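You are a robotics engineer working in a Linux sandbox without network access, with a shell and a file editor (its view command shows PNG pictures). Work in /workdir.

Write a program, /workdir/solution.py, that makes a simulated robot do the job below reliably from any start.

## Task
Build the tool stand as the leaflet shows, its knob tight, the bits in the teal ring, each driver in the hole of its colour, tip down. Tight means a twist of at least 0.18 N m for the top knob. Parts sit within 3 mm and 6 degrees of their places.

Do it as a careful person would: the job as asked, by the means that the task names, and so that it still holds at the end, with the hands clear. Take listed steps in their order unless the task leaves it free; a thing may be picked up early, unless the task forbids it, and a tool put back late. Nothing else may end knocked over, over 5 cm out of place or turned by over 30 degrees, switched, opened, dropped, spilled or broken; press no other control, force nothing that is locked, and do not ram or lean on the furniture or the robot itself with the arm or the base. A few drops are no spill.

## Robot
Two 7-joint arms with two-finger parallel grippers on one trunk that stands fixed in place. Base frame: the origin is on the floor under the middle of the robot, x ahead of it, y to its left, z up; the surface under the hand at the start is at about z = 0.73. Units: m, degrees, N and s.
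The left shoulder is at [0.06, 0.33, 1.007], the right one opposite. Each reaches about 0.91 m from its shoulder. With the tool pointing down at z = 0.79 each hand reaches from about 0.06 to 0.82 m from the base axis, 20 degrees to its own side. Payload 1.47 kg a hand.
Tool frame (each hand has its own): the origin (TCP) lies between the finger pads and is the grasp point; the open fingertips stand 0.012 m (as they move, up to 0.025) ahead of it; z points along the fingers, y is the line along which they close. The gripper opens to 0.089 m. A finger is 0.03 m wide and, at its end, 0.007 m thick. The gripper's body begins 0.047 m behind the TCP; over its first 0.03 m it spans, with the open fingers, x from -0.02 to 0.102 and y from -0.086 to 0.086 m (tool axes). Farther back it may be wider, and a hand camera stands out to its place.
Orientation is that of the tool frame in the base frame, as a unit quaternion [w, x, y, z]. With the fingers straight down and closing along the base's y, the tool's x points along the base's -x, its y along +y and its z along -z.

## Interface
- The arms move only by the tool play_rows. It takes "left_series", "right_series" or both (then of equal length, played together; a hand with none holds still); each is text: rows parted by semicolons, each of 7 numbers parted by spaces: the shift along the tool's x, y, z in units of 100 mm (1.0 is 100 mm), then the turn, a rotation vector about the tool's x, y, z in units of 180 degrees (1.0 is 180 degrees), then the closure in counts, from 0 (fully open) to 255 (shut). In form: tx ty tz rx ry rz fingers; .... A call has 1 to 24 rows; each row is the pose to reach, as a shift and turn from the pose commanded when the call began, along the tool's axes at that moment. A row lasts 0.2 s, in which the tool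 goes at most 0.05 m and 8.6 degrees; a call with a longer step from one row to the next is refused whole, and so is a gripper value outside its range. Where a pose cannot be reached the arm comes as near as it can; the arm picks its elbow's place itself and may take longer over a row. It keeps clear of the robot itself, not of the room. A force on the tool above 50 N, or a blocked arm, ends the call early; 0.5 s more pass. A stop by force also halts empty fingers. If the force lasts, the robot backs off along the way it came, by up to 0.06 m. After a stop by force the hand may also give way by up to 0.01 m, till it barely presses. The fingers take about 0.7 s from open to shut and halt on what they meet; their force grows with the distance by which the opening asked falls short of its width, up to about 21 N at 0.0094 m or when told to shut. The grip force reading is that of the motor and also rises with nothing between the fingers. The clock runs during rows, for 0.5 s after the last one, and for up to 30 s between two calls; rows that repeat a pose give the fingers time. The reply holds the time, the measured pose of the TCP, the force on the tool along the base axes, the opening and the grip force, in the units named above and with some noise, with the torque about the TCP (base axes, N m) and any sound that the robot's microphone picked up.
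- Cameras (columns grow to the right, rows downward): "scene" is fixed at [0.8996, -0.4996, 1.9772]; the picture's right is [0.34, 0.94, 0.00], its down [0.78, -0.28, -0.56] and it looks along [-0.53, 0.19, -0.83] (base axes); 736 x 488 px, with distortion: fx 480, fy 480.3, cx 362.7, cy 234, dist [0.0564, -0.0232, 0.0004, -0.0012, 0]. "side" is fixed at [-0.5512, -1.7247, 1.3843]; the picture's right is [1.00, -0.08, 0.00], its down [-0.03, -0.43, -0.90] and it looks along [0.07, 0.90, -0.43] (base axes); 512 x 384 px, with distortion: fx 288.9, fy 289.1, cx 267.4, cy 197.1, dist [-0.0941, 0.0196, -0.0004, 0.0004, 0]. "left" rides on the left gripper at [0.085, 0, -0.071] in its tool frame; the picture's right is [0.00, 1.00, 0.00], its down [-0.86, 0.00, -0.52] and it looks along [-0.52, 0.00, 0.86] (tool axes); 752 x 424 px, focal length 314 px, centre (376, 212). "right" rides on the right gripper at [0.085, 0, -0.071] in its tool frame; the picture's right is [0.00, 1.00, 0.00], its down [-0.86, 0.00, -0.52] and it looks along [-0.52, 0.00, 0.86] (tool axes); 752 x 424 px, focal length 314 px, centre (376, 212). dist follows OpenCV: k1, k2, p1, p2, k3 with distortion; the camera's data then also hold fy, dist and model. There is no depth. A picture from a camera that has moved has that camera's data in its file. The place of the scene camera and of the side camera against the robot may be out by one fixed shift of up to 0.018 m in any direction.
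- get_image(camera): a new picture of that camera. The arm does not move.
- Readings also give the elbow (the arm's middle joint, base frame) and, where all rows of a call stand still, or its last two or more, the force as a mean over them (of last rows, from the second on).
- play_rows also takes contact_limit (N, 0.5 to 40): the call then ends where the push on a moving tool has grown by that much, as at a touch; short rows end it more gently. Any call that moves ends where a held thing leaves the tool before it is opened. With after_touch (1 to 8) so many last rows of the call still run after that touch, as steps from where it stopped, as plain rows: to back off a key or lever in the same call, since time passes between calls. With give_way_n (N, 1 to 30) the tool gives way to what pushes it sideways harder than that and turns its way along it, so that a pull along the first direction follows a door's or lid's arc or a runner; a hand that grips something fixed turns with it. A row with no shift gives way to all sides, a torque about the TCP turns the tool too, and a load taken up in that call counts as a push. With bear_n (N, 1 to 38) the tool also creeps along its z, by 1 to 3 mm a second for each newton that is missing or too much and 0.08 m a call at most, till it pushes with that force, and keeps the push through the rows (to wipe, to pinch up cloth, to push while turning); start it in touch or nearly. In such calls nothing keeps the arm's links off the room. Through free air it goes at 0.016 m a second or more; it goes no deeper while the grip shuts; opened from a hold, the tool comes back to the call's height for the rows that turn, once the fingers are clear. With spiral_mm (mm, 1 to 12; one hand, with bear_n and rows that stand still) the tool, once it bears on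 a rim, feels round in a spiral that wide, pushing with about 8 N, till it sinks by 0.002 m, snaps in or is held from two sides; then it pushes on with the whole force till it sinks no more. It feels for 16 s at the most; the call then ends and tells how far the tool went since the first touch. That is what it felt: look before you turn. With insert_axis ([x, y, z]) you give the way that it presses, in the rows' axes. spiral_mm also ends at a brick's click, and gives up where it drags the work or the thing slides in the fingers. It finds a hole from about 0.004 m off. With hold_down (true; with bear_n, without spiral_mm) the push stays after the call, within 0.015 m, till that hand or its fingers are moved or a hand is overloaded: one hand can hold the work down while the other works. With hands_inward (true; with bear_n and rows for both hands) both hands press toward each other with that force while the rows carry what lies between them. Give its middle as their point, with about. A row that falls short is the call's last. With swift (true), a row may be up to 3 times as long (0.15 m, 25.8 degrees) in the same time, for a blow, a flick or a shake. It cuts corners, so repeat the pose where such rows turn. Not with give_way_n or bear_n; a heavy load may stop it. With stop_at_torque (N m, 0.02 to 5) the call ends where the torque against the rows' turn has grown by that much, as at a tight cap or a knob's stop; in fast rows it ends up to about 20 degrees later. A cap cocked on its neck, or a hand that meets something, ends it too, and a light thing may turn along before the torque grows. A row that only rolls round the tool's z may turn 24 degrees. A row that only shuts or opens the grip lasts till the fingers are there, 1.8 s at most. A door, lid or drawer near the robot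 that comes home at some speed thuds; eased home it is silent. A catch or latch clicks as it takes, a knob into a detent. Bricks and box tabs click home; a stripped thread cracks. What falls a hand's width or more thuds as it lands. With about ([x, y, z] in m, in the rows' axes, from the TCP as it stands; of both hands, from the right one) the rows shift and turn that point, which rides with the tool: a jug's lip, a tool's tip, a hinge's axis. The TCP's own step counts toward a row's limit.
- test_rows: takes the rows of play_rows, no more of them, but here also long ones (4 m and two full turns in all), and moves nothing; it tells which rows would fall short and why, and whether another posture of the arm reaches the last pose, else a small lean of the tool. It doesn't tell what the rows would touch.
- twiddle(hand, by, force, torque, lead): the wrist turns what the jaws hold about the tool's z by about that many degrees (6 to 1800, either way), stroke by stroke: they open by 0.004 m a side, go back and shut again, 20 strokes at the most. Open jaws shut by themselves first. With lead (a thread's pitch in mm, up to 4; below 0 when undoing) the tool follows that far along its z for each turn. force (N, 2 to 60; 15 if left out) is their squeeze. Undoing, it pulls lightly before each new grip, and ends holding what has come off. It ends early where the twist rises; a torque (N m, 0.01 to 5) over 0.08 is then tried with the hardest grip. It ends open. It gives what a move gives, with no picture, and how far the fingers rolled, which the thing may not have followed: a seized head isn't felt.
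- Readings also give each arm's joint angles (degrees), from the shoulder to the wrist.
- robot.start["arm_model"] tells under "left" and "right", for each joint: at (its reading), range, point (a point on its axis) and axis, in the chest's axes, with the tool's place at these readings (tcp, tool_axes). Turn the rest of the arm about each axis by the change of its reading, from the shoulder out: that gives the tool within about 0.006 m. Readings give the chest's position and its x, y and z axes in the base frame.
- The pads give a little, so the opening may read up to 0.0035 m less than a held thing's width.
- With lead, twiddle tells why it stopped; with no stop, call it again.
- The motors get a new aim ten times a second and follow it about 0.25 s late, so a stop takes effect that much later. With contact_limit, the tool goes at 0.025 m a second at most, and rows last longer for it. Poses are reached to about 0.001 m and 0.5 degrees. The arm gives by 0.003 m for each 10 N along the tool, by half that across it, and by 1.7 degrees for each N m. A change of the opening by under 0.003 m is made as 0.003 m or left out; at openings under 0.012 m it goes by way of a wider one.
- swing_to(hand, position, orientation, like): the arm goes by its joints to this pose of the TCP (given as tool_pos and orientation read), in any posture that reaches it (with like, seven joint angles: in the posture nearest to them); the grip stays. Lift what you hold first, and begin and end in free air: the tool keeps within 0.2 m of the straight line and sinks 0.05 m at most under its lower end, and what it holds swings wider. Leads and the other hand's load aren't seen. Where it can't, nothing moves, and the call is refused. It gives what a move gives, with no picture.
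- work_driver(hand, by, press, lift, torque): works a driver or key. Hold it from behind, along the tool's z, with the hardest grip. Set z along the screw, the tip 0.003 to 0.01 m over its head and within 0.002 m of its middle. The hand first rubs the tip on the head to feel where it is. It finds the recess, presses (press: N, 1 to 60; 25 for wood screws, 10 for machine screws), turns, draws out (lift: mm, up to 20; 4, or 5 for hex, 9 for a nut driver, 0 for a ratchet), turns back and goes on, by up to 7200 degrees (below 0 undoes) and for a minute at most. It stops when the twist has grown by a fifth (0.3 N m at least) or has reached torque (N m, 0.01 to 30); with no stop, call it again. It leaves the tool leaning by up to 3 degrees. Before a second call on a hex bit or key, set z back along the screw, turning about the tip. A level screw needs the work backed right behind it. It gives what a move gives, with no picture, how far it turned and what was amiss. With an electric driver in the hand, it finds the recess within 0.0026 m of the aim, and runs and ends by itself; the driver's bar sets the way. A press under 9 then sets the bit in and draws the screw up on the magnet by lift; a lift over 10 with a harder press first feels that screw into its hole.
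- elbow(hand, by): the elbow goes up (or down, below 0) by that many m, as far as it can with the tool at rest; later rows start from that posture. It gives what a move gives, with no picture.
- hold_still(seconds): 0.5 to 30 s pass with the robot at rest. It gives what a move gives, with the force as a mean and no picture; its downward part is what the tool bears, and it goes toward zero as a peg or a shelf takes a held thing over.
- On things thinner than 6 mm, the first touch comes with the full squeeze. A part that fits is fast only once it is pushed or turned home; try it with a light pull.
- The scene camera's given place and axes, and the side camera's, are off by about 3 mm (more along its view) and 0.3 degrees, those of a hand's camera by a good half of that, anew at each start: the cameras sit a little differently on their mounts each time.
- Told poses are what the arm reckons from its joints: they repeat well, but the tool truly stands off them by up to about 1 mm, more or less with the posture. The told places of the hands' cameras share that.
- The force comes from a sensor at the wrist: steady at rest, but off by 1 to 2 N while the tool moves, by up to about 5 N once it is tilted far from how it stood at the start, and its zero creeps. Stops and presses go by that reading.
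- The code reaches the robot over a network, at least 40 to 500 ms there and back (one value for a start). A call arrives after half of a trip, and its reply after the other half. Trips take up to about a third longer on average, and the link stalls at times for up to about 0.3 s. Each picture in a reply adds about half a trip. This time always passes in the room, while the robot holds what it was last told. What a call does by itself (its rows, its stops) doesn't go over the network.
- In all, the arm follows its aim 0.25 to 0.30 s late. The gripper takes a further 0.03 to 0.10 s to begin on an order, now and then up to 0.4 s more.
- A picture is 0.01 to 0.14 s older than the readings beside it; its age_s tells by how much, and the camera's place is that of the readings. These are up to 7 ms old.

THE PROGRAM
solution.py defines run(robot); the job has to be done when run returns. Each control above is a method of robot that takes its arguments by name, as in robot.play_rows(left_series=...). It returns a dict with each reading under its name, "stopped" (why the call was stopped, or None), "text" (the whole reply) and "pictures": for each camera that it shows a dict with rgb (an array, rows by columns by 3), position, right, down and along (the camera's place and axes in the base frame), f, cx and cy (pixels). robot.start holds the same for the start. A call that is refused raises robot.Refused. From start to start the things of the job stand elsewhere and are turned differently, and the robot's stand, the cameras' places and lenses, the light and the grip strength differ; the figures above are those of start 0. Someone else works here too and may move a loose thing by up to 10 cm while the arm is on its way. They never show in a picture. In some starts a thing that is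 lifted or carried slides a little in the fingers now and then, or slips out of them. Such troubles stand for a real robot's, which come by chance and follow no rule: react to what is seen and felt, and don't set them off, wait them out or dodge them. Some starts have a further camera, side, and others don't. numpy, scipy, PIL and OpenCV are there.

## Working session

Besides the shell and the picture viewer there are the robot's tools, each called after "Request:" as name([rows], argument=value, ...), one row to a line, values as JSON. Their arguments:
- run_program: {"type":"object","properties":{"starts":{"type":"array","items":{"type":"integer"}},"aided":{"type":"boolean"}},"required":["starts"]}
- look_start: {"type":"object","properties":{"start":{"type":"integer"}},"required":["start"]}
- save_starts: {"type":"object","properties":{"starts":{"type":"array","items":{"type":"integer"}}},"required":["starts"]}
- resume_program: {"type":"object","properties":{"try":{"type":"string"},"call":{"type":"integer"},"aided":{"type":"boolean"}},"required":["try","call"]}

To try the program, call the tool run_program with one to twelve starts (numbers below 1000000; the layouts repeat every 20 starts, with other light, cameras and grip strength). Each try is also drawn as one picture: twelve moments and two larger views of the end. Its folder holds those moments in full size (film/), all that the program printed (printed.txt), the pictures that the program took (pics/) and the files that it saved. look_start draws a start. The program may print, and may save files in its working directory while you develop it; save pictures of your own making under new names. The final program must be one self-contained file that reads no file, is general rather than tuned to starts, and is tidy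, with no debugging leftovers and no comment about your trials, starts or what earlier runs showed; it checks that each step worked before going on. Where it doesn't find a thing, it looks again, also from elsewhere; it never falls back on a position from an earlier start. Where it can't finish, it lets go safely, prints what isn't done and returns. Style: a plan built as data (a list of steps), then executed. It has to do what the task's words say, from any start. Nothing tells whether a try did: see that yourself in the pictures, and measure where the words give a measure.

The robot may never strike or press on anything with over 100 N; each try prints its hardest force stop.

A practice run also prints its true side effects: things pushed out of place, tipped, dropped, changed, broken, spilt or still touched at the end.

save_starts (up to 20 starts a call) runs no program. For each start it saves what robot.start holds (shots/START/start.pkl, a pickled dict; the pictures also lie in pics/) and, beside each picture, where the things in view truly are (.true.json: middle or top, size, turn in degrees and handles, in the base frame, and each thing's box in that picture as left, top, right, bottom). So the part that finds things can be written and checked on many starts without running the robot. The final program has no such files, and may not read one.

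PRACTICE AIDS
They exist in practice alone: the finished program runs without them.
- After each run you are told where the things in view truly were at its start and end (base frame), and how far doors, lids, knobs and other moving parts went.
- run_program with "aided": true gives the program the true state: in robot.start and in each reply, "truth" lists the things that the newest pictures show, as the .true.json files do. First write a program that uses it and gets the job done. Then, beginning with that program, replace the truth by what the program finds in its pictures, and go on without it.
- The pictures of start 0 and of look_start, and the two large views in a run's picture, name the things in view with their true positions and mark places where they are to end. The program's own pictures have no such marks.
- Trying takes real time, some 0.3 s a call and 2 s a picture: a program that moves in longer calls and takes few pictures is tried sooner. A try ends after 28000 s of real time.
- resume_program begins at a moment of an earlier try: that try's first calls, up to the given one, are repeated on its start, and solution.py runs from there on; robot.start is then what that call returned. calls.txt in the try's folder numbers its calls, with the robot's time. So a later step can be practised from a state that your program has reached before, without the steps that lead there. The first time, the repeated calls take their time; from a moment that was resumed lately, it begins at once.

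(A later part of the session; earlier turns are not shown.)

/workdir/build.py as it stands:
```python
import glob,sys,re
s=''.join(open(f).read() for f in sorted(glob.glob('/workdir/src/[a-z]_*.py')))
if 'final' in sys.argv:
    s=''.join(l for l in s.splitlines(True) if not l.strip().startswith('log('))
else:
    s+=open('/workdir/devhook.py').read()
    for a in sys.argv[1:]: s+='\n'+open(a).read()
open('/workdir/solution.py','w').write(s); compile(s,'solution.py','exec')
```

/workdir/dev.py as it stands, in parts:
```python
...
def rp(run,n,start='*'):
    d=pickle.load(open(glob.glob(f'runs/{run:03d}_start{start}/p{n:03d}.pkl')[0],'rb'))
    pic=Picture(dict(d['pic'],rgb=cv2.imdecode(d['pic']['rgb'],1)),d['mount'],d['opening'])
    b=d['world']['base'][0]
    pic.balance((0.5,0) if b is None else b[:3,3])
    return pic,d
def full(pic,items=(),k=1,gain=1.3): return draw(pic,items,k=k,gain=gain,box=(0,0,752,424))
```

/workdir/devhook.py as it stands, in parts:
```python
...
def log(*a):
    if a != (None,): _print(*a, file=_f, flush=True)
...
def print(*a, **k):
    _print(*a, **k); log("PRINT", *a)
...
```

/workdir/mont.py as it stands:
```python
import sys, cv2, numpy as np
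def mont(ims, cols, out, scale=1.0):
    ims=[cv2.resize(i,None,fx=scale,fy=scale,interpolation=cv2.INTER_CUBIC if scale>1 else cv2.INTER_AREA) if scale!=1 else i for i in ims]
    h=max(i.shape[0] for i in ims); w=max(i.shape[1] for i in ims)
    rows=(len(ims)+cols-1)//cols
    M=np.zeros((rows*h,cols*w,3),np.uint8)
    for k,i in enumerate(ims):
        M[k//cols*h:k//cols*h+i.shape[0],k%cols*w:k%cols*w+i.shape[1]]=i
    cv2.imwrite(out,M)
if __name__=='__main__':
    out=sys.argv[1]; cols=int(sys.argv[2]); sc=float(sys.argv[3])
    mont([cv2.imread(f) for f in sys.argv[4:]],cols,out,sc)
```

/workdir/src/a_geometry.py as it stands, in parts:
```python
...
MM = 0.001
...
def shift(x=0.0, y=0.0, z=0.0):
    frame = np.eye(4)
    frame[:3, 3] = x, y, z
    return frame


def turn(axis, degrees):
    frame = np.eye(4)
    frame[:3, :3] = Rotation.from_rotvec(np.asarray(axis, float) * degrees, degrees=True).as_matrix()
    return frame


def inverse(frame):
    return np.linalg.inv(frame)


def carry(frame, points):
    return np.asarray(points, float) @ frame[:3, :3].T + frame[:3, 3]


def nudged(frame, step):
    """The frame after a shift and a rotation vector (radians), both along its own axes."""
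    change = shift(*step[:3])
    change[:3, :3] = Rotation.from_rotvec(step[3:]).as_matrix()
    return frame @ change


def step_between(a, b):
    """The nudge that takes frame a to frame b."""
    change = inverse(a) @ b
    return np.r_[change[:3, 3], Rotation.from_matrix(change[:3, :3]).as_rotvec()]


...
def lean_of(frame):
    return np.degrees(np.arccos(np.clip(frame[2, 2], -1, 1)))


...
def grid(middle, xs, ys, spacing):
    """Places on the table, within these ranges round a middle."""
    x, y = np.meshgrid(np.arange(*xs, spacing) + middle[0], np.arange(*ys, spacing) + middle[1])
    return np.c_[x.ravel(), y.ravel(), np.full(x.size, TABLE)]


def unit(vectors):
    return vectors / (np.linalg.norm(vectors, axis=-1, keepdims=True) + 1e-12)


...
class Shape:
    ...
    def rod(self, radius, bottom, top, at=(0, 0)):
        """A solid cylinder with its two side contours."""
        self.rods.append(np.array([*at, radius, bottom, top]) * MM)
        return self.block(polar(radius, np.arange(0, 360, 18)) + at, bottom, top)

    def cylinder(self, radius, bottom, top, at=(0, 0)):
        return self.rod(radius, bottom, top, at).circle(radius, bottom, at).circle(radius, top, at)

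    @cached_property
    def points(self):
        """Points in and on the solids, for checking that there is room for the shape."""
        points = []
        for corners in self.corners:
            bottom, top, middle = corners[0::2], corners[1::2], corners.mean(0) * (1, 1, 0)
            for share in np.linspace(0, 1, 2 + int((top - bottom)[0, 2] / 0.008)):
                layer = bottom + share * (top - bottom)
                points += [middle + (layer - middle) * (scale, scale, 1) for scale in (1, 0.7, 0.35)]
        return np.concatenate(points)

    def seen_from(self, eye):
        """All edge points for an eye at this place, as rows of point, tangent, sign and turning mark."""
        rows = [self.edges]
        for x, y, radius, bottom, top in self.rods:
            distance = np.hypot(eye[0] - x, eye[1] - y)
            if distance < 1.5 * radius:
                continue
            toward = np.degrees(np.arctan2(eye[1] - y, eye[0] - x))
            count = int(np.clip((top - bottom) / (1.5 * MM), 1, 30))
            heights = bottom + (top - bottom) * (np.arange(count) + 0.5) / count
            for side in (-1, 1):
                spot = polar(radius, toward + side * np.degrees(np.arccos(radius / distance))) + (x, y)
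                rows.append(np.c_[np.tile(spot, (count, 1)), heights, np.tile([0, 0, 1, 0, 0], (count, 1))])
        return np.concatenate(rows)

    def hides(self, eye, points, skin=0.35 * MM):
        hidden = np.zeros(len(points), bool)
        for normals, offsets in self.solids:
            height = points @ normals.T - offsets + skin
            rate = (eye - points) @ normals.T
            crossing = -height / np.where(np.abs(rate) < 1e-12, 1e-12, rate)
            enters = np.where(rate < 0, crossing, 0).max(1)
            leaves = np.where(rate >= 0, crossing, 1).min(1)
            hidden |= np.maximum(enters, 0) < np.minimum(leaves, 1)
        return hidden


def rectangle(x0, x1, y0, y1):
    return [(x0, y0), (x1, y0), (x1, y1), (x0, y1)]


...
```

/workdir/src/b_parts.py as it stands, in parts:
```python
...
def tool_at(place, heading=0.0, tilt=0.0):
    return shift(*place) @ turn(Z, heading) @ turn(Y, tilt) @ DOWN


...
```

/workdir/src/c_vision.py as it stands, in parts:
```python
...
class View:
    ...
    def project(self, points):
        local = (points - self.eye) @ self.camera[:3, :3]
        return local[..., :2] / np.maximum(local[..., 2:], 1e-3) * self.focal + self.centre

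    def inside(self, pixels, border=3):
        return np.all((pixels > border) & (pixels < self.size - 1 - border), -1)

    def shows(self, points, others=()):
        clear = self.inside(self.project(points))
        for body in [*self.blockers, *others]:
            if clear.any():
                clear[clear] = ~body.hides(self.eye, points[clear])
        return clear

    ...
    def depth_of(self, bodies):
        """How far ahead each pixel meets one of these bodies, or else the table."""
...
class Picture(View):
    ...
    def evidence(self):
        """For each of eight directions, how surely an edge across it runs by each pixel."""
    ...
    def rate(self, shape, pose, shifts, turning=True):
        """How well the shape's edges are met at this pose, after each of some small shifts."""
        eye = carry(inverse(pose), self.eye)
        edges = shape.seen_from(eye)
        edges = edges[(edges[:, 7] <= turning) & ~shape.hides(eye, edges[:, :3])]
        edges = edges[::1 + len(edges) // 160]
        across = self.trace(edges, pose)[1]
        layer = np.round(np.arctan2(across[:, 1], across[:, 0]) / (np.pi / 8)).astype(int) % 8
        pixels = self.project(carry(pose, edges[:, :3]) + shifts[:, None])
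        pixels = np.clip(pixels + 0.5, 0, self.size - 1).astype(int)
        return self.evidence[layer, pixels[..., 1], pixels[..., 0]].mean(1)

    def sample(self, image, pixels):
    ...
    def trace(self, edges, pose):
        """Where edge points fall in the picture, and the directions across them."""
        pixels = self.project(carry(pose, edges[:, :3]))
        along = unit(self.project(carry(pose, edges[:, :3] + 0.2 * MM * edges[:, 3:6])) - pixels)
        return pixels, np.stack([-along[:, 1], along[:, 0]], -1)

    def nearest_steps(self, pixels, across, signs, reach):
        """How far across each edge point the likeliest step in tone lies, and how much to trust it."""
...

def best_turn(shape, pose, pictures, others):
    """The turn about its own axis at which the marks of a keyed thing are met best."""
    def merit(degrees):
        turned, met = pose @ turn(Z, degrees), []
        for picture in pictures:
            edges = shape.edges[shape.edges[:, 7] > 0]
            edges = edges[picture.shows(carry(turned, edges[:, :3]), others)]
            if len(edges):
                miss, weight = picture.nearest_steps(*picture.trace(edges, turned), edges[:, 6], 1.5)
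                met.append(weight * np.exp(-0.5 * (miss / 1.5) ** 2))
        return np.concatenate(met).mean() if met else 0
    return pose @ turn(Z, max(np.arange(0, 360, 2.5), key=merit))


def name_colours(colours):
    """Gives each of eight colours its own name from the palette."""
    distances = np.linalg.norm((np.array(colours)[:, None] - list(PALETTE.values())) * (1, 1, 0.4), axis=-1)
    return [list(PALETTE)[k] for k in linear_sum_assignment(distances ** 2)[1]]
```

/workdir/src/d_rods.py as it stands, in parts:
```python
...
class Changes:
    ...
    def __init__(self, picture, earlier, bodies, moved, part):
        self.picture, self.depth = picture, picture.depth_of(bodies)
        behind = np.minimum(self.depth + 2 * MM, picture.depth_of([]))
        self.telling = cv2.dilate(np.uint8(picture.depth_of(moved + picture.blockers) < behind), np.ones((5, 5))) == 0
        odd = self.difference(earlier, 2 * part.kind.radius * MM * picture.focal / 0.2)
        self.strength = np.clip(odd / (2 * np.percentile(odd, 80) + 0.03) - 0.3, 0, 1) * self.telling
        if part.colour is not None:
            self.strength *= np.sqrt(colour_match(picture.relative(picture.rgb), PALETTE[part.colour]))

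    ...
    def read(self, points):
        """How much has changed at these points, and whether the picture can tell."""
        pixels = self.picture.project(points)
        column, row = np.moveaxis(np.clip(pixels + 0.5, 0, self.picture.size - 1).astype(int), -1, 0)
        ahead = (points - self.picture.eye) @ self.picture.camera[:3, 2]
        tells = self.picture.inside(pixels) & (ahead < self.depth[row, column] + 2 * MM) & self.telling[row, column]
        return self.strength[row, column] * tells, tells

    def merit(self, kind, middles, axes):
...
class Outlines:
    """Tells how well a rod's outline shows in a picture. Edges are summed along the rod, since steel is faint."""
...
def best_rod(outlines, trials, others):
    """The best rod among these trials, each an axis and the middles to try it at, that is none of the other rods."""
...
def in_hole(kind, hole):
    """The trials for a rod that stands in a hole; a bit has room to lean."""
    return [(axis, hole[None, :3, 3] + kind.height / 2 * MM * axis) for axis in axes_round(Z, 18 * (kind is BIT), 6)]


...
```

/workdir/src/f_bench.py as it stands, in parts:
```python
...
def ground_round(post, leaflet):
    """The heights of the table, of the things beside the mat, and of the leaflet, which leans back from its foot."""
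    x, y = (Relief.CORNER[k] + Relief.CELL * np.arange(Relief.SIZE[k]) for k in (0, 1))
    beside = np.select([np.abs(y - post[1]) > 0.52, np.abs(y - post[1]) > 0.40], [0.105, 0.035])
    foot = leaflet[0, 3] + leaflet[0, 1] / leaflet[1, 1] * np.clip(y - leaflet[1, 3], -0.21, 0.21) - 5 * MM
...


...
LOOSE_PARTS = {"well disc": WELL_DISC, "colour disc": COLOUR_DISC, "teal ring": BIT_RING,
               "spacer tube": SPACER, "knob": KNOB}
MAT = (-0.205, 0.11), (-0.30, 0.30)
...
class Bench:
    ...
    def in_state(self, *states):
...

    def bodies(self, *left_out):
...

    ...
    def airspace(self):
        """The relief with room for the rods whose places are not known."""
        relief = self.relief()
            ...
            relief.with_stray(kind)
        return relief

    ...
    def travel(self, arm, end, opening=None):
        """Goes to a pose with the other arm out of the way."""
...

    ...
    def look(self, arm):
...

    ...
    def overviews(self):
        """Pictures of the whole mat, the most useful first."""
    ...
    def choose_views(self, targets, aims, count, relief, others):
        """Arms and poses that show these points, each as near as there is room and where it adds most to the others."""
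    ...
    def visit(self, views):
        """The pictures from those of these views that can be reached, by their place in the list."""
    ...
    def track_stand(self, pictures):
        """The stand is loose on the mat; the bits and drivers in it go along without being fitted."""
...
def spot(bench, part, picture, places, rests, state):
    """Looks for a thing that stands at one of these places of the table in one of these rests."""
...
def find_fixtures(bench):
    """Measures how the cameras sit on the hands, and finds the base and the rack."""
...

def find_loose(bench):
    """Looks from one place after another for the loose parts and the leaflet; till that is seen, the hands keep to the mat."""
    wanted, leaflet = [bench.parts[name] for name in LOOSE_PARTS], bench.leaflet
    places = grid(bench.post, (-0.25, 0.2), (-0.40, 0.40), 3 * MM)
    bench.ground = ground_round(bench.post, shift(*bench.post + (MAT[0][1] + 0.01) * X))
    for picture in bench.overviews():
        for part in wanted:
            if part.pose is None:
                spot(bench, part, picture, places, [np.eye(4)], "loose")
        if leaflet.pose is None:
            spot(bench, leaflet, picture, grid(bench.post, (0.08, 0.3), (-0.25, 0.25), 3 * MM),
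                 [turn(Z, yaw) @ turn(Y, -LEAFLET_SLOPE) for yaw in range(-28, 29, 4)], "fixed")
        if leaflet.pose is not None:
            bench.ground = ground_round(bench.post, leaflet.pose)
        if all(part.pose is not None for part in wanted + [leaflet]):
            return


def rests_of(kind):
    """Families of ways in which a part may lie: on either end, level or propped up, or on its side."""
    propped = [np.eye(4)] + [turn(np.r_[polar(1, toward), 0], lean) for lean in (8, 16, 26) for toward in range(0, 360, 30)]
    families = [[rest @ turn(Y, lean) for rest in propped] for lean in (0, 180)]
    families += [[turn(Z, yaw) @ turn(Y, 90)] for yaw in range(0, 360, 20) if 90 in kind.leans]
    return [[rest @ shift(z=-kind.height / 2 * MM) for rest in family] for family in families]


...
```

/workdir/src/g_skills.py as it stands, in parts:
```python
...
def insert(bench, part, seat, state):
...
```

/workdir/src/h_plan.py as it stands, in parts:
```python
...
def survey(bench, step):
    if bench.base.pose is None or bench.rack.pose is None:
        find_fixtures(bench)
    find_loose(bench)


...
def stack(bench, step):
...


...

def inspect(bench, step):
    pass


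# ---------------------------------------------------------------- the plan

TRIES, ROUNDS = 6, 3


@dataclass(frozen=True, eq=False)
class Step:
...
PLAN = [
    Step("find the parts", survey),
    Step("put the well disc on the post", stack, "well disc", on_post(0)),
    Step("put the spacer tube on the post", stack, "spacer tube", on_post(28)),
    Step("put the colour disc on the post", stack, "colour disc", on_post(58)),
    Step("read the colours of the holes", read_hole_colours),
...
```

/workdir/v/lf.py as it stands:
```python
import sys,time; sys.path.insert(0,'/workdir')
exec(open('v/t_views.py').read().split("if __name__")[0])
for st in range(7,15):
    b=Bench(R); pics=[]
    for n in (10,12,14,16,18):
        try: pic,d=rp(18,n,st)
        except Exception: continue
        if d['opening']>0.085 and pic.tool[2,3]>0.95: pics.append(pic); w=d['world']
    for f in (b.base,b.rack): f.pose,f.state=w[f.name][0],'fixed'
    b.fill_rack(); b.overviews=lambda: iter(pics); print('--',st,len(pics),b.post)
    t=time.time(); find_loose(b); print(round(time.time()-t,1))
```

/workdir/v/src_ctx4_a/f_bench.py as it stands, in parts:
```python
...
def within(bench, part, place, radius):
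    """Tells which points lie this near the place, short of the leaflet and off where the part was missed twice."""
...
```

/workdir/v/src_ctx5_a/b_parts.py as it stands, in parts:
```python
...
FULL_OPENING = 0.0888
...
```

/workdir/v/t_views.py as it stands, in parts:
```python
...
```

View /workdir/v/a.png

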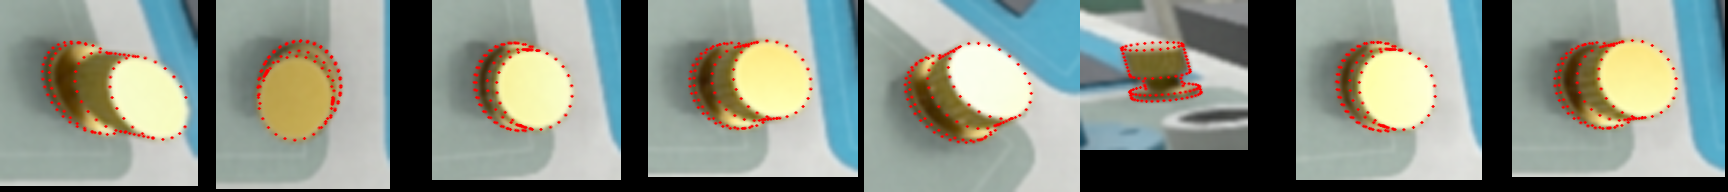

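```bash
cd /workdir && cat > v/lf2.py <<'EOF'
import sys,time; sys.path.insert(0,'/workdir')
exec(open('dev.py').read())
ims=[]
for st,k in ((7,2),(7,3),(8,3),(9,2),(12,2),(13,2)):
    n=int(sorted(glob.glob(f'runs/018_start{st}/p0*.pkl'))[k][-7:-4])
    pic,d=rp(18,n,st); ims.append(cv2.resize(full(pic),None,fx=0.66,fy=0.66,interpolation=cv2.INTER_AREA)); print(st,n,pic.tool[:3,3])
mont(ims,2,'v/a.png')
EOF
python3 v/lf2.py
```

```text
7 10 [0.3  0.15 1.03]
7 12 [ 0.3  -0.15  1.03]
8 16 [ 0.44 -0.18  1.  ]
9 12 [0.34 0.09 1.  ]
12 12 [0.44 0.19 1.  ]
13 12 [0.44 0.14 1.  ]
```

View /workdir/v/a.png

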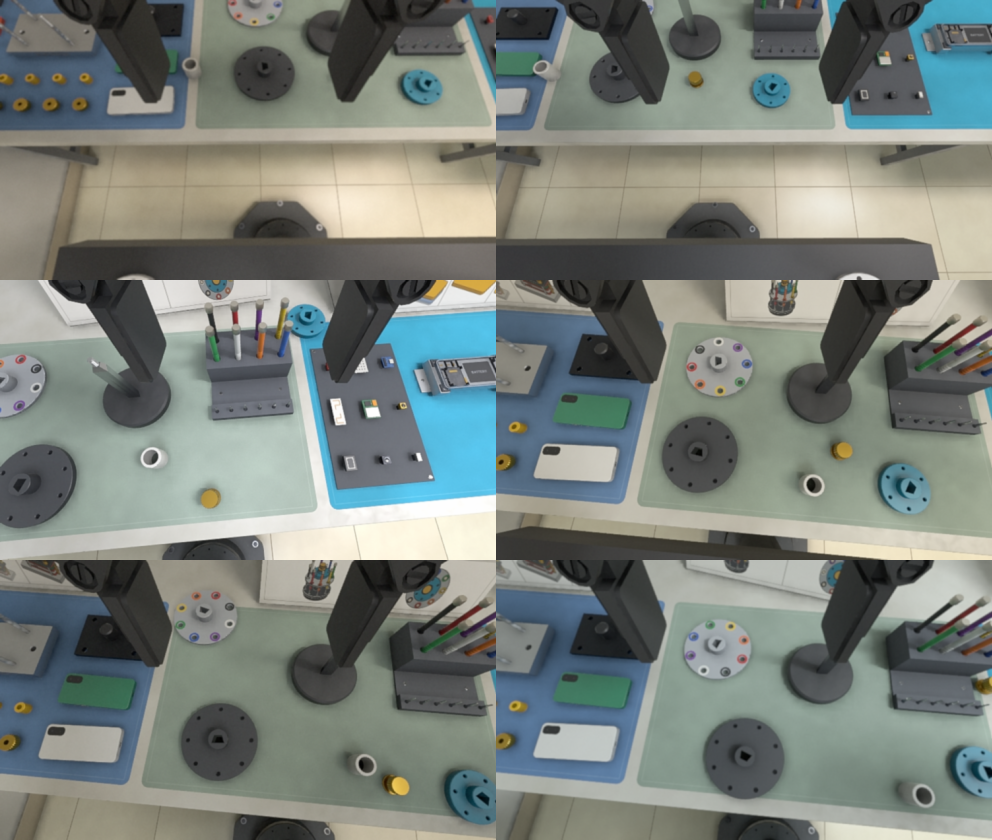

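```bash
cd /workdir && sed -i 's/for st in range(7,15):/for st in map(int,sys.argv[1:]):/' v/lf.py && python3 -m cProfile -s tottime v/lf.py 12 2>&1 | grep -A16 "ncalls" | cut -c1-130
```

```text
   ncalls  tottime  percall  cumtime  percall filename:lineno(function)
    26416   13.487    0.001   19.412    0.001 <string>:183(hides)
   253572    6.254    0.000    6.254    0.000 {method 'reduce' of 'numpy.ufunc' objects}
     7561    2.483    0.000    2.483    0.000 <string>:503(project)
      871    1.686    0.002    6.266    0.007 <string>:580(rate)
    26527    1.051    0.000    2.021    0.000 _linalg.py:557(inv)
    59372    0.993    0.000    1.032    0.000 <string>:33(carry)
     1404    0.867    0.001    2.439    0.002 <string>:610(nearest_steps)
     1407    0.785    0.001   23.233    0.017 <string>:510(shows)
     4269    0.586    0.000    0.586    0.000 {remap}
     3546    0.509    0.000    0.509    0.000 _methods.py:98(_clip)
       20    0.352    0.018    7.613    0.381 <string>:721(search)
     5616    0.302    0.000    0.930    0.000 <string>:615(<genexpr>)
     3945    0.264    0.000    0.656    0.000 _linalg.py:2623(norm)
    33099    0.245    0.000    0.245    0.000 {method 'astype' of 'numpy.ndarray' objects}
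    25437    0.196    0.000   22.021    0.001 <string>:204(hides)
     1296    0.194    0.000   23.874    0.018 <string>:740(merit)
```

```bash
cd /workdir && python3 - <<'EOF'
p='src/a_geometry.py'; s=open(p).read()
s=s.replace('''Rotation.from_rotvec(np.asarray(axis, float) * degrees, degrees=True).as_matrix()''','''cv2.Rodrigues(np.asarray(axis, float) * np.radians(degrees))[0]''')
s=s.replace('''    return np.linalg.inv(frame)''','''    return cv2.invert(frame)[1]''')
s=s.replace('''Rotation.from_rotvec(step[3:]).as_matrix()''','''cv2.Rodrigues(step[3:])[0]''')
s=s.replace('''    return np.r_[change[:3, 3], Rotation.from_matrix(change[:3, :3]).as_rotvec()]''','''    return np.concatenate([change[:3, 3], cv2.Rodrigues(change[:3, :3])[0][:, 0]])''')
a=s.index("    def hides(self, eye, points, skin"); b=s.index("def rectangle")
s=s[:a]+'''    @cached_property
    def spheres(self):
        """A middle and a radius round each solid."""
        return np.reshape([(*corners.mean(0), np.linalg.norm(corners - corners.mean(0), axis=1).max())
                           for corners in self.corners], (-1, 4))

    def hides(self, eye, points, skin=0.35 * MM):
        hidden, middles = np.zeros(len(points), bool), self.spheres[:, :3] - eye
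        near = np.sum(middles ** 2, 1) - (unit(points - eye) @ middles.T) ** 2 < self.spheres[:, 3] ** 2
        for k in np.flatnonzero(near.any(0)):
            (normals, offsets), some = self.solids[k], np.flatnonzero(near[:, k] & ~hidden)
            height = normals @ points[some].T - offsets[:, None] + skin
            rate = normals @ (eye - points[some]).T
            crossing = -height / np.where(rate == 0, 1e-12, rate)
            enters = np.where(rate < 0, crossing, 0).max(0)
            hidden[some] = np.maximum(enters, 0) < np.minimum(np.where(rate >= 0, crossing, 1).min(0), 1)
        return hidden


'''+s[b:]
open(p,'w').write(s)
p='src/c_vision.py'; s=open(p).read()
a=s.index("def best_turn"); b=s.index("def name_colours")
s=s[:a]+'''def best_turn(shape, pose, pictures, others):
    """The turn about its own axis at which the marks of a keyed thing are met best."""
    turns, marks = [turn(Z, degrees) for degrees in np.arange(0, 360, 2.5)], shape.edges[shape.edges[:, 7] > 0]
    edges = np.concatenate([np.c_[carry(way, marks[:, :3]), carry(way, marks[:, 3:6]), marks[:, 6:]] for way in turns])
    met, seen = np.zeros((2, len(edges)))
    for picture in pictures:
        shown = np.flatnonzero(picture.shows(carry(pose, edges[:, :3]), others))
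        for some in np.array_split(shown, 1 + len(shown) // 8000) if len(shown) else []:
            miss, weight = picture.nearest_steps(*picture.trace(edges[some], pose), edges[some, 6], 1.5)
            met[some] += weight * np.exp(-0.5 * (miss / 1.5) ** 2)
        seen[shown] += 1
    met, seen = np.reshape([met, seen], (2, len(turns), -1)).sum(2)
    return pose @ turns[np.argmax(met / (seen + 1))]


'''+s[b:]
open(p,'w').write(s)
EOF
python3 -m cProfile -s tottime v/lf.py 12 2>&1 | grep -E -A10 "ncalls|^--" | cut -c1-130
```

```text
-- 12 1 [0.54 0.06 0.73]
spot well disc 0.97 (array([405.19, 234.46, 730.52]), 5)
spot colour disc 0.87 (array([648.67, 293.6 , 729.85]), 164)
spot teal ring 0.87 (array([ 352.68, -171.94,  730.05]), -39)
spot spacer tube 0.88 (array([385.36,   4.7 , 730.  ]), 0)
spot knob 0.81 (array([359.31, -49.67, 729.93]), 0)
spot leaflet 0.62 None
12.3
         1125093 function calls (1108861 primitive calls) in 13.954 seconds

   Ordered by: internal time
--
   ncalls  tottime  percall  cumtime  percall filename:lineno(function)
     3748    2.427    0.001    2.427    0.001 <string>:510(project)
      871    1.687    0.002    6.353    0.007 <string>:587(rate)
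    20113    1.160    0.000    1.160    0.000 {method 'reduce' of 'numpy.ufunc' objects}
     3250    1.027    0.000    1.897    0.001 <string>:189(hides)
      141    0.547    0.004    1.628    0.012 <string>:617(nearest_steps)
     2283    0.476    0.000    0.476    0.000 _methods.py:98(_clip)
    11819    0.458    0.000    0.470    0.000 <string>:33(carry)
       20    0.365    0.018    7.752    0.388 <string>:728(search)
      480    0.346    0.001    0.346    0.001 {remap}
      564    0.302    0.001    0.645    0.001 <string>:622(<genexpr>)
```

```bash
cd /workdir && python3 - <<'EOF'
p='src/c_vision.py'; s=open(p).read()
s=s.replace('''        local = (points - self.eye) @ self.camera[:3, :3]
        return local[..., :2] / np.maximum(local[..., 2:], 1e-3) * self.focal + self.centre
''','''        right, down, ahead = self.camera[:3, :3].T @ (np.reshape(points, (-1, 3)).T - self.eye[:, None])
        scale = self.focal / np.maximum(ahead, 1e-3)
        return np.stack([right * scale + self.centre[0], down * scale + self.centre[1]], -1).reshape(*points.shape[:-1], 2)
''')
s=s.replace('''        return np.all((pixels > border) & (pixels < self.size - 1 - border), -1)
''','''        within = (pixels > border) & (pixels < self.size - 1 - border)
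        return within[..., 0] & within[..., 1]

    def cells(self, points):
        """The rows and columns of the pixels that are nearest to these points."""
        pixels = self.project(points)
        return tuple(np.clip(pixels[..., k] + 0.5, 0, self.size[k] - 1).astype(int) for k in (1, 0))
''')
s=s.replace('''        pixels = self.project(carry(pose, edges[:, :3]) + shifts[:, None])
        pixels = np.clip(pixels + 0.5, 0, self.size - 1).astype(int)
        return self.evidence[layer, pixels[..., 1], pixels[..., 0]].mean(1)
''','''        row, column = self.cells(carry(pose, edges[:, :3]) + shifts[:, None])
        return self.evidence[layer, row, column].mean(1)
''')
open(p,'w').write(s)
p='src/d_rods.py'; s=open(p).read()
s=s.replace('''        pixels = self.picture.project(points)
        column, row = np.moveaxis(np.clip(pixels + 0.5, 0, self.picture.size - 1).astype(int), -1, 0)
        ahead = (points - self.picture.eye) @ self.picture.camera[:3, 2]
        tells = self.picture.inside(pixels) & (ahead < self.depth[row, column] + 2 * MM) & self.telling[row, column]
        return self.strength[row, column] * tells, tells
''','''        cells, ahead = self.picture.cells(points), (points - self.picture.eye) @ self.picture.camera[:3, 2]
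        tells = (ahead < self.depth[cells] + 2 * MM) & self.telling[cells]
        return self.strength[cells] * tells, tells
''')
s=s.replace('''        self.telling = cv2.dilate(np.uint8(picture.depth_of(moved + picture.blockers) < behind), np.ones((5, 5))) == 0
''','''        covered = np.pad(np.uint8(picture.depth_of(moved + picture.blockers) < behind)[2:-2, 2:-2], 2, constant_values=1)
        self.telling = cv2.dilate(covered, np.ones((5, 5))) == 0
''')
open(p,'w').write(s)
p='src/f_bench.py'; s=open(p).read()
a=s.index("def find_loose(bench)"); b=s.index("def rests_of")
s=s[:a]+'''def find_leaflet(bench):
    """The leaflet stands behind the mat; unless it is seen, the hands keep to the mat."""
    places = grid(bench.post, (0.1, 0.26), (-0.15, 0.15), 3 * MM)
    rests = [turn(Z, yaw) @ turn(Y, -LEAFLET_SLOPE) for yaw in range(-28, 29, 4)]
    bench.ground = ground_round(bench.post, shift(*bench.post + MAT[0][1] * X))
    for arm, x, y in zip(bench.arms[::-1] * 2, (-0.08, -0.08, -0.13, -0.13), (-0.08, 0.0, -0.16, 0.08)):
        bench.travel(arm, tool_at(bench.post + (x, y, 0.25), 0, -15), FULL_OPENING)
        spot(bench, bench.leaflet, bench.look(arm), places, rests, "fixed")
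        if bench.leaflet.pose is not None:
            bench.ground = ground_round(bench.post, bench.leaflet.pose)
            return


def find_loose(bench):
    """Looks from one place after another until all the loose parts are found."""
    wanted, places = [bench.parts[name] for name in LOOSE_PARTS], grid(bench.post, (-0.25, 0.2), (-0.40, 0.40), 3 * MM)
    for picture in bench.overviews():
        for part in wanted:
            if part.pose is None:
                spot(bench, part, picture, places, [np.eye(4)], "loose")
        if all(part.pose is not None for part in wanted):
            return


'''+s[b:]
open(p,'w').write(s)
p='src/h_plan.py'; s=open(p).read()
s=s.replace('''        find_fixtures(bench)
''','''        find_fixtures(bench)
    find_leaflet(bench)
''')
open(p,'w').write(s)
EOF
cat > v/x.py <<'EOF'
PLAN[:]=PLAN[:1]
EOF
python3 -m cProfile -s tottime v/lf.py 12 2>&1 | grep -E -A7 "ncalls|^--" | cut -c1-130; python3 build.py v/x.py
```

```text
-- 12 1 [0.54 0.06 0.73]
spot well disc 0.97 (array([405.19, 234.46, 730.52]), 5)
spot colour disc 0.87 (array([648.67, 293.6 , 729.85]), 164)
spot teal ring 0.87 (array([ 352.68, -171.94,  730.05]), -39)
spot spacer tube 0.88 (array([385.36,   4.7 , 730.  ]), 0)
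spot knob 0.81 (array([359.31, -49.67, 729.93]), 0)
8.7
         1097063 function calls (1080827 primitive calls) in 10.438 seconds
--
   ncalls  tottime  percall  cumtime  percall filename:lineno(function)
    15494    1.013    0.000    1.013    0.000 {method 'reduce' of 'numpy.ufunc' objects}
     2491    0.941    0.000    1.708    0.001 <string>:189(hides)
     2518    0.887    0.000    1.119    0.000 <string>:510(project)
      526    0.856    0.002    3.737    0.007 <string>:594(rate)
      123    0.508    0.004    1.582    0.013 <string>:623(nearest_steps)
     9449    0.381    0.000    0.390    0.000 <string>:33(carry)
      408    0.362    0.001    0.362    0.001 {remap}
```

Request:
run_program(starts=[0,7,8,14,15,19], aided=true)

```text
start 0: the program ran to its end; ended at 65 s after 25 calls; force stops 0; side effects: none; picture: runs/020_start0/film.png
truly, at the start (base frame, m): well disc middle [0.466, 0.246, 0.744], turned -86.0 degrees; spacer tube middle [0.497, -0.026, 0.745], turned 8.0 degrees; colour disc middle [0.635, 0.202, 0.741], turned -88.0 degrees; bit ring middle [0.423, -0.256, 0.741], turned -2.0 degrees; precision driver middle [0.664, -0.177, 0.795], turned -90.0 degrees; precision driver middle [0.626, -0.213, 0.795], turned -90.0 degrees; precision driver middle [0.664, -0.249, 0.795], turned -90.0 degrees; precision driver middle [0.626, -0.141, 0.795], turned -90.0 degrees; precision driver middle [0.626, -0.249, 0.795], turned -90.0 degrees; precision driver middle [0.664, -0.213, 0.795], turned -90.0 degrees; precision driver middle [0.626, -0.177, 0.795], turned -90.0 degrees; precision driver middle [0.664, -0.141, 0.795], turned -90.0 degrees; spare bit middle [0.548, -0.132, 0.748], turned -90.0 degrees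; spare bit middle [0.548, -0.157, 0.748], turned -90.0 degrees; spare bit middle [0.548, -0.182, 0.748], turned -90.0 degrees; spare bit middle [0.548, -0.207, 0.748], turned -90.0 degrees
truly, at the end (base frame, m): well disc middle [0.466, 0.246, 0.744], turned -86.0 degrees; spacer tube middle [0.497, -0.026, 0.745], turned 8.0 degrees; colour disc middle [0.635, 0.202, 0.741], turned -88.0 degrees; bit ring middle [0.423, -0.256, 0.741], turned -2.0 degrees; precision driver middle [0.664, -0.177, 0.795], turned -90.0 degrees; precision driver middle [0.626, -0.213, 0.795], turned -90.0 degrees; precision driver middle [0.664, -0.249, 0.795], turned -90.0 degrees; precision driver middle [0.626, -0.141, 0.795], turned -90.0 degrees; precision driver middle [0.626, -0.249, 0.795], turned -90.0 degrees; precision driver middle [0.664, -0.213, 0.795], turned -90.0 degrees; precision driver middle [0.626, -0.177, 0.795], turned -90.0 degrees; precision driver middle [0.664, -0.141, 0.795], turned -90.0 degrees; spare bit middle [0.548, -0.132, 0.748], turned -90.0 degrees; spare bit middle [0.548, -0.157, 0.748], turned -90.0 degrees; spare bit middle [0.548, -0.182, 0.748], turned -90.0 degrees; spare bit middle [0.548, -0.207, 0.748], turned -90.0 degrees

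start 7: the program ran to its end; ended at 64 s after 22 calls; force stops 0; side effects: none; picture: runs/020_start7/film.png
truly, at the start (base frame, m): well disc middle [0.493, 0.115, 0.744], turned -174.0 degrees; spacer tube middle [0.497, 0.265, 0.745], turned 112.0 degrees; colour disc middle [0.679, 0.131, 0.741], turned 177.0 degrees; bit ring middle [0.456, -0.207, 0.741], turned -36.0 degrees; precision driver middle [0.664, -0.227, 0.795], turned -90.0 degrees; precision driver middle [0.626, -0.263, 0.795], turned -90.0 degrees; precision driver middle [0.664, -0.299, 0.795], turned -90.0 degrees; precision driver middle [0.626, -0.191, 0.795], turned -90.0 degrees; precision driver middle [0.626, -0.299, 0.795], turned -90.0 degrees; precision driver middle [0.664, -0.263, 0.795], turned -90.0 degrees; precision driver middle [0.626, -0.227, 0.795], turned -90.0 degrees; precision driver middle [0.664, -0.191, 0.795], turned -90.0 degrees; spare bit middle [0.548, -0.182, 0.748], turned -90.0 degrees; spare bit middle [0.548, -0.207, 0.748], turned -90.0 degrees; spare bit middle [0.548, -0.232, 0.748], turned -90.0 degrees; spare bit middle [0.548, -0.257, 0.748], turned -90.0 degrees
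truly, at the end (base frame, m): well disc middle [0.493, 0.115, 0.744], turned -174.0 degrees; spacer tube middle [0.497, 0.265, 0.745], turned 112.0 degrees; colour disc middle [0.679, 0.131, 0.741], turned 177.0 degrees; bit ring middle [0.456, -0.207, 0.741], turned -36.0 degrees; precision driver middle [0.664, -0.227, 0.795], turned -90.0 degrees; precision driver middle [0.626, -0.263, 0.795], turned -90.0 degrees; precision driver middle [0.664, -0.299, 0.795], turned -90.0 degrees; precision driver middle [0.626, -0.191, 0.795], turned -90.0 degrees; precision driver middle [0.626, -0.299, 0.795], turned -90.0 degrees; precision driver middle [0.664, -0.263, 0.795], turned -90.0 degrees; precision driver middle [0.626, -0.227, 0.795], turned -90.0 degrees; precision driver middle [0.664, -0.191, 0.795], turned -90.0 degrees; spare bit middle [0.548, -0.182, 0.748], turned -90.0 degrees; spare bit middle [0.548, -0.207, 0.748], turned -90.0 degrees; spare bit middle [0.548, -0.232, 0.748], turned -90.0 degrees; spare bit middle [0.548, -0.257, 0.748], turned -90.0 degrees

start 8: the program ran to its end; ended at 53 s after 21 calls; force stops 0; side effects: none; picture: runs/020_start8/film.png
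truly, at the start (base frame, m): well disc middle [0.401, 0.169, 0.744], turned -24.0 degrees; spacer tube middle [0.425, -0.028, 0.745], turned 98.0 degrees; colour disc middle [0.585, 0.251, 0.741], turned 78.0 degrees; bit ring middle [0.681, -0.322, 0.741], turned -19.0 degrees; precision driver middle [0.614, -0.177, 0.795], turned -90.0 degrees; precision driver middle [0.576, -0.213, 0.795], turned -90.0 degrees; precision driver middle [0.614, -0.249, 0.795], turned -90.0 degrees; precision driver middle [0.576, -0.141, 0.795], turned -90.0 degrees; precision driver middle [0.576, -0.249, 0.795], turned -90.0 degrees; precision driver middle [0.614, -0.213, 0.795], turned -90.0 degrees; precision driver middle [0.576, -0.177, 0.795], turned -90.0 degrees; precision driver middle [0.614, -0.141, 0.795], turned -90.0 degrees; spare bit middle [0.498, -0.132, 0.748], turned -90.0 degrees; spare bit middle [0.498, -0.157, 0.748], turned -90.0 degrees; spare bit middle [0.498, -0.182, 0.748], turned -90.0 degrees; spare bit middle [0.498, -0.207, 0.748], turned -90.0 degrees
truly, at the end (base frame, m): well disc middle [0.401, 0.169, 0.744], turned -24.0 degrees; spacer tube middle [0.425, -0.028, 0.745], turned 98.0 degrees; colour disc middle [0.585, 0.251, 0.741], turned 78.0 degrees; bit ring middle [0.681, -0.322, 0.741], turned -19.0 degrees; precision driver middle [0.614, -0.177, 0.795], turned -90.0 degrees; precision driver middle [0.576, -0.213, 0.795], turned -90.0 degrees; precision driver middle [0.614, -0.249, 0.795], turned -90.0 degrees; precision driver middle [0.576, -0.141, 0.795], turned -90.0 degrees; precision driver middle [0.576, -0.249, 0.795], turned -90.0 degrees; precision driver middle [0.614, -0.213, 0.795], turned -90.0 degrees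; precision driver middle [0.576, -0.177, 0.795], turned -90.0 degrees; precision driver middle [0.614, -0.141, 0.795], turned -90.0 degrees; spare bit middle [0.498, -0.132, 0.748], turned -90.0 degrees; spare bit middle [0.498, -0.157, 0.748], turned -90.0 degrees; spare bit middle [0.498, -0.182, 0.748], turned -90.0 degrees; spare bit middle [0.498, -0.207, 0.748], turned -90.0 degrees

start 14: the program ran to its end; ended at 57 s after 23 calls; force stops 0; side effects: none; picture: runs/020_start14/film.png
truly, at the start (base frame, m): well disc middle [0.284, 0.221, 0.744], turned -95.0 degrees; spacer tube middle [0.327, -0.264, 0.745], turned 160.0 degrees; colour disc middle [0.481, 0.262, 0.741], turned -83.0 degrees; bit ring middle [0.303, -0.085, 0.741], turned 113.0 degrees; precision driver middle [0.514, -0.177, 0.795], turned -90.0 degrees; precision driver middle [0.476, -0.213, 0.795], turned -90.0 degrees; precision driver middle [0.514, -0.249, 0.795], turned -90.0 degrees; precision driver middle [0.476, -0.141, 0.795], turned -90.0 degrees; precision driver middle [0.476, -0.249, 0.795], turned -90.0 degrees; precision driver middle [0.514, -0.213, 0.795], turned -90.0 degrees; precision driver middle [0.476, -0.177, 0.795], turned -90.0 degrees; precision driver middle [0.514, -0.141, 0.795], turned -90.0 degrees; spare bit middle [0.398, -0.132, 0.748], turned -90.0 degrees; spare bit middle [0.398, -0.157, 0.748], turned -90.0 degrees; spare bit middle [0.398, -0.182, 0.748], turned -90.0 degrees; spare bit middle [0.398, -0.207, 0.748], turned -90.0 degrees
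truly, at the end (base frame, m): well disc middle [0.284, 0.221, 0.744], turned -95.0 degrees; spacer tube middle [0.327, -0.264, 0.745], turned 160.0 degrees; colour disc middle [0.481, 0.262, 0.741], turned -83.0 degrees; bit ring middle [0.303, -0.085, 0.741], turned 113.0 degrees; precision driver middle [0.514, -0.177, 0.795], turned -90.0 degrees; precision driver middle [0.476, -0.213, 0.795], turned -90.0 degrees; precision driver middle [0.514, -0.249, 0.795], turned -90.0 degrees; precision driver middle [0.476, -0.141, 0.795], turned -90.0 degrees; precision driver middle [0.476, -0.249, 0.795], turned -90.0 degrees; precision driver middle [0.514, -0.213, 0.795], turned -90.0 degrees; precision driver middle [0.476, -0.177, 0.795], turned -90.0 degrees; precision driver middle [0.514, -0.141, 0.795], turned -90.0 degrees; spare bit middle [0.398, -0.132, 0.748], turned -90.0 degrees; spare bit middle [0.398, -0.157, 0.748], turned -90.0 degrees; spare bit middle [0.398, -0.182, 0.748], turned -90.0 degrees; spare bit middle [0.398, -0.207, 0.748], turned -90.0 degrees

start 15: the program ran to its end; ended at 50 s after 18 calls; force stops 0; side effects: none; picture: runs/020_start15/film.png
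truly, at the start (base frame, m): well disc middle [0.331, 0.351, 0.744], turned -94.0 degrees; spacer tube middle [0.454, 0.013, 0.745], turned 161.0 degrees; colour disc middle [0.497, 0.315, 0.741], turned -171.0 degrees; bit ring middle [0.362, 0.144, 0.741], turned 76.0 degrees; precision driver middle [0.564, -0.077, 0.795], turned -90.0 degrees; precision driver middle [0.526, -0.113, 0.795], turned -90.0 degrees; precision driver middle [0.564, -0.149, 0.795], turned -90.0 degrees; precision driver middle [0.526, -0.041, 0.795], turned -90.0 degrees; precision driver middle [0.526, -0.149, 0.795], turned -90.0 degrees; precision driver middle [0.564, -0.113, 0.795], turned -90.0 degrees; precision driver middle [0.526, -0.077, 0.795], turned -90.0 degrees; precision driver middle [0.564, -0.041, 0.795], turned -90.0 degrees; spare bit middle [0.448, -0.032, 0.748], turned -90.0 degrees; spare bit middle [0.448, -0.057, 0.748], turned -90.0 degrees; spare bit middle [0.448, -0.082, 0.748], turned -90.0 degrees; spare bit middle [0.448, -0.107, 0.748], turned -90.0 degrees
truly, at the end (base frame, m): well disc middle [0.331, 0.351, 0.744], turned -94.0 degrees; spacer tube middle [0.454, 0.013, 0.745], turned 161.0 degrees; colour disc middle [0.497, 0.315, 0.741], turned -171.0 degrees; bit ring middle [0.362, 0.144, 0.741], turned 76.0 degrees; precision driver middle [0.564, -0.077, 0.795], turned -90.0 degrees; precision driver middle [0.526, -0.113, 0.795], turned -90.0 degrees; precision driver middle [0.564, -0.149, 0.795], turned -90.0 degrees; precision driver middle [0.526, -0.041, 0.795], turned -90.0 degrees; precision driver middle [0.526, -0.149, 0.795], turned -90.0 degrees; precision driver middle [0.564, -0.113, 0.795], turned -90.0 degrees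; precision driver middle [0.526, -0.077, 0.795], turned -90.0 degrees; precision driver middle [0.564, -0.041, 0.795], turned -90.0 degrees; spare bit middle [0.448, -0.032, 0.748], turned -90.0 degrees; spare bit middle [0.448, -0.057, 0.748], turned -90.0 degrees; spare bit middle [0.448, -0.082, 0.748], turned -90.0 degrees; spare bit middle [0.448, -0.107, 0.748], turned -90.0 degrees

start 19: the program ran to its end; ended at 50 s after 18 calls; force stops 0; side effects: none; picture: runs/020_start19/film.png
truly, at the start (base frame, m): well disc middle [0.336, 0.137, 0.744], turned -25.0 degrees; spacer tube middle [0.365, -0.285, 0.745], turned -83.0 degrees; colour disc middle [0.514, 0.134, 0.741], turned -83.0 degrees; bit ring middle [0.339, -0.104, 0.741], turned -121.0 degrees; precision driver middle [0.564, -0.277, 0.795], turned -90.0 degrees; precision driver middle [0.526, -0.313, 0.795], turned -90.0 degrees; precision driver middle [0.564, -0.349, 0.795], turned -90.0 degrees; precision driver middle [0.526, -0.241, 0.795], turned -90.0 degrees; precision driver middle [0.526, -0.349, 0.795], turned -90.0 degrees; precision driver middle [0.564, -0.313, 0.795], turned -90.0 degrees; precision driver middle [0.526, -0.277, 0.795], turned -90.0 degrees; precision driver middle [0.564, -0.241, 0.795], turned -90.0 degrees; spare bit middle [0.448, -0.232, 0.748], turned -90.0 degrees; spare bit middle [0.448, -0.257, 0.748], turned -90.0 degrees; spare bit middle [0.448, -0.282, 0.748], turned -90.0 degrees; spare bit middle [0.448, -0.307, 0.748], turned -90.0 degrees
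truly, at the end (base frame, m): well disc middle [0.336, 0.137, 0.744], turned -25.0 degrees; spacer tube middle [0.365, -0.285, 0.745], turned -83.0 degrees; colour disc middle [0.514, 0.134, 0.741], turned -83.0 degrees; bit ring middle [0.339, -0.104, 0.741], turned -121.0 degrees; precision driver middle [0.564, -0.277, 0.795], turned -90.0 degrees; precision driver middle [0.526, -0.313, 0.795], turned -90.0 degrees; precision driver middle [0.564, -0.349, 0.795], turned -90.0 degrees; precision driver middle [0.526, -0.241, 0.795], turned -90.0 degrees; precision driver middle [0.526, -0.349, 0.795], turned -90.0 degrees; precision driver middle [0.564, -0.313, 0.795], turned -90.0 degrees; precision driver middle [0.526, -0.277, 0.795], turned -90.0 degrees; precision driver middle [0.564, -0.241, 0.795], turned -90.0 degrees; spare bit middle [0.448, -0.232, 0.748], turned -90.0 degrees; spare bit middle [0.448, -0.257, 0.748], turned -90.0 degrees; spare bit middle [0.448, -0.282, 0.748], turned -90.0 degrees; spare bit middle [0.448, -0.307, 0.748], turned -90.0 degrees
```

```bash
cd /workdir && for d in runs/020_*; do echo $d; grep -E "^spot (leaf|knob)|real|PRINT|Error" $d/log.txt | sed 's/array//' | tr '\n' ';' | cut -c1-400; echo; done
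```

```text
runs/020_start0
spot leaflet 0.86 (([736.94, -48.94, 733.29]), -3);spot knob 0.62 None;spot knob 0.86 (([ 430.05, -100.69,  729.93]), 0);real 78 cpu 28;

runs/020_start14
spot leaflet 0.81 (([629.45,  18.41, 731.8 ]), -16);spot knob 0.62 None;spot knob 0.62 None;spot knob 0.73 (([544.89, -33.51, 729.97]), 0);real 69 cpu 20;

runs/020_start15
spot leaflet 0.84 (([674.69, 160.01, 731.23]), -4);spot knob 0.83 (([330.66, -40.72, 729.83]), 0);real 52 cpu 16;

runs/020_start19
spot leaflet 0.89 (([ 661.6 , -142.41,  733.35]), -13);spot knob 0.83 (([ 320.97, -197.47,  729.84]), 0);real 55 cpu 16;

runs/020_start7
spot leaflet 0.85 (([765.29, -89.09, 733.76]), 0);spot knob 0.84 (([480.  , -48.24, 729.78]), 0);real 74 cpu 25;

runs/020_start8
spot leaflet 0.87 (([722.46, -47.08, 732.22]), 3);spot knob 0.83 (([ 355.93, -114.31,  729.91]), 0);real 57 cpu 18;
```

```bash
cd /workdir && python3 - <<'EOF'
p='src/h_plan.py'; s=open(p).read()
s=s.replace('''def inspect(bench, step):
    pass
''','''def inspect(bench, step):
    rods = [part for part in bench.in_state("placed") if part.kind.is_rod]
    tops = np.array([carry(rod.pose, (0, 0, 0.7 * rod.kind.height * MM)) + 5 * MM * way for rod in rods for way in (X, -X, Y, -Y)])
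    pictures = list(bench.visit(bench.choose_views(tops, [tops.mean(0)], 4, bench.airspace(), bench.bodies())).values())
    bench.track_stand(pictures)
    log("INSPECT", [picture.number for picture in pictures])
    for rod in rods:
        found = best_rod([Outlines(picture, rod.kind, bench.bodies(rod)) for picture in pictures], in_hole(rod.kind, rod.pose), [])
        log("   ", rod.name, round(found.support, 2), round(lean_of(found.pose)))
''')
open(p,'w').write(s)
EOF
python3 build.py
```

```text
(no output)
```

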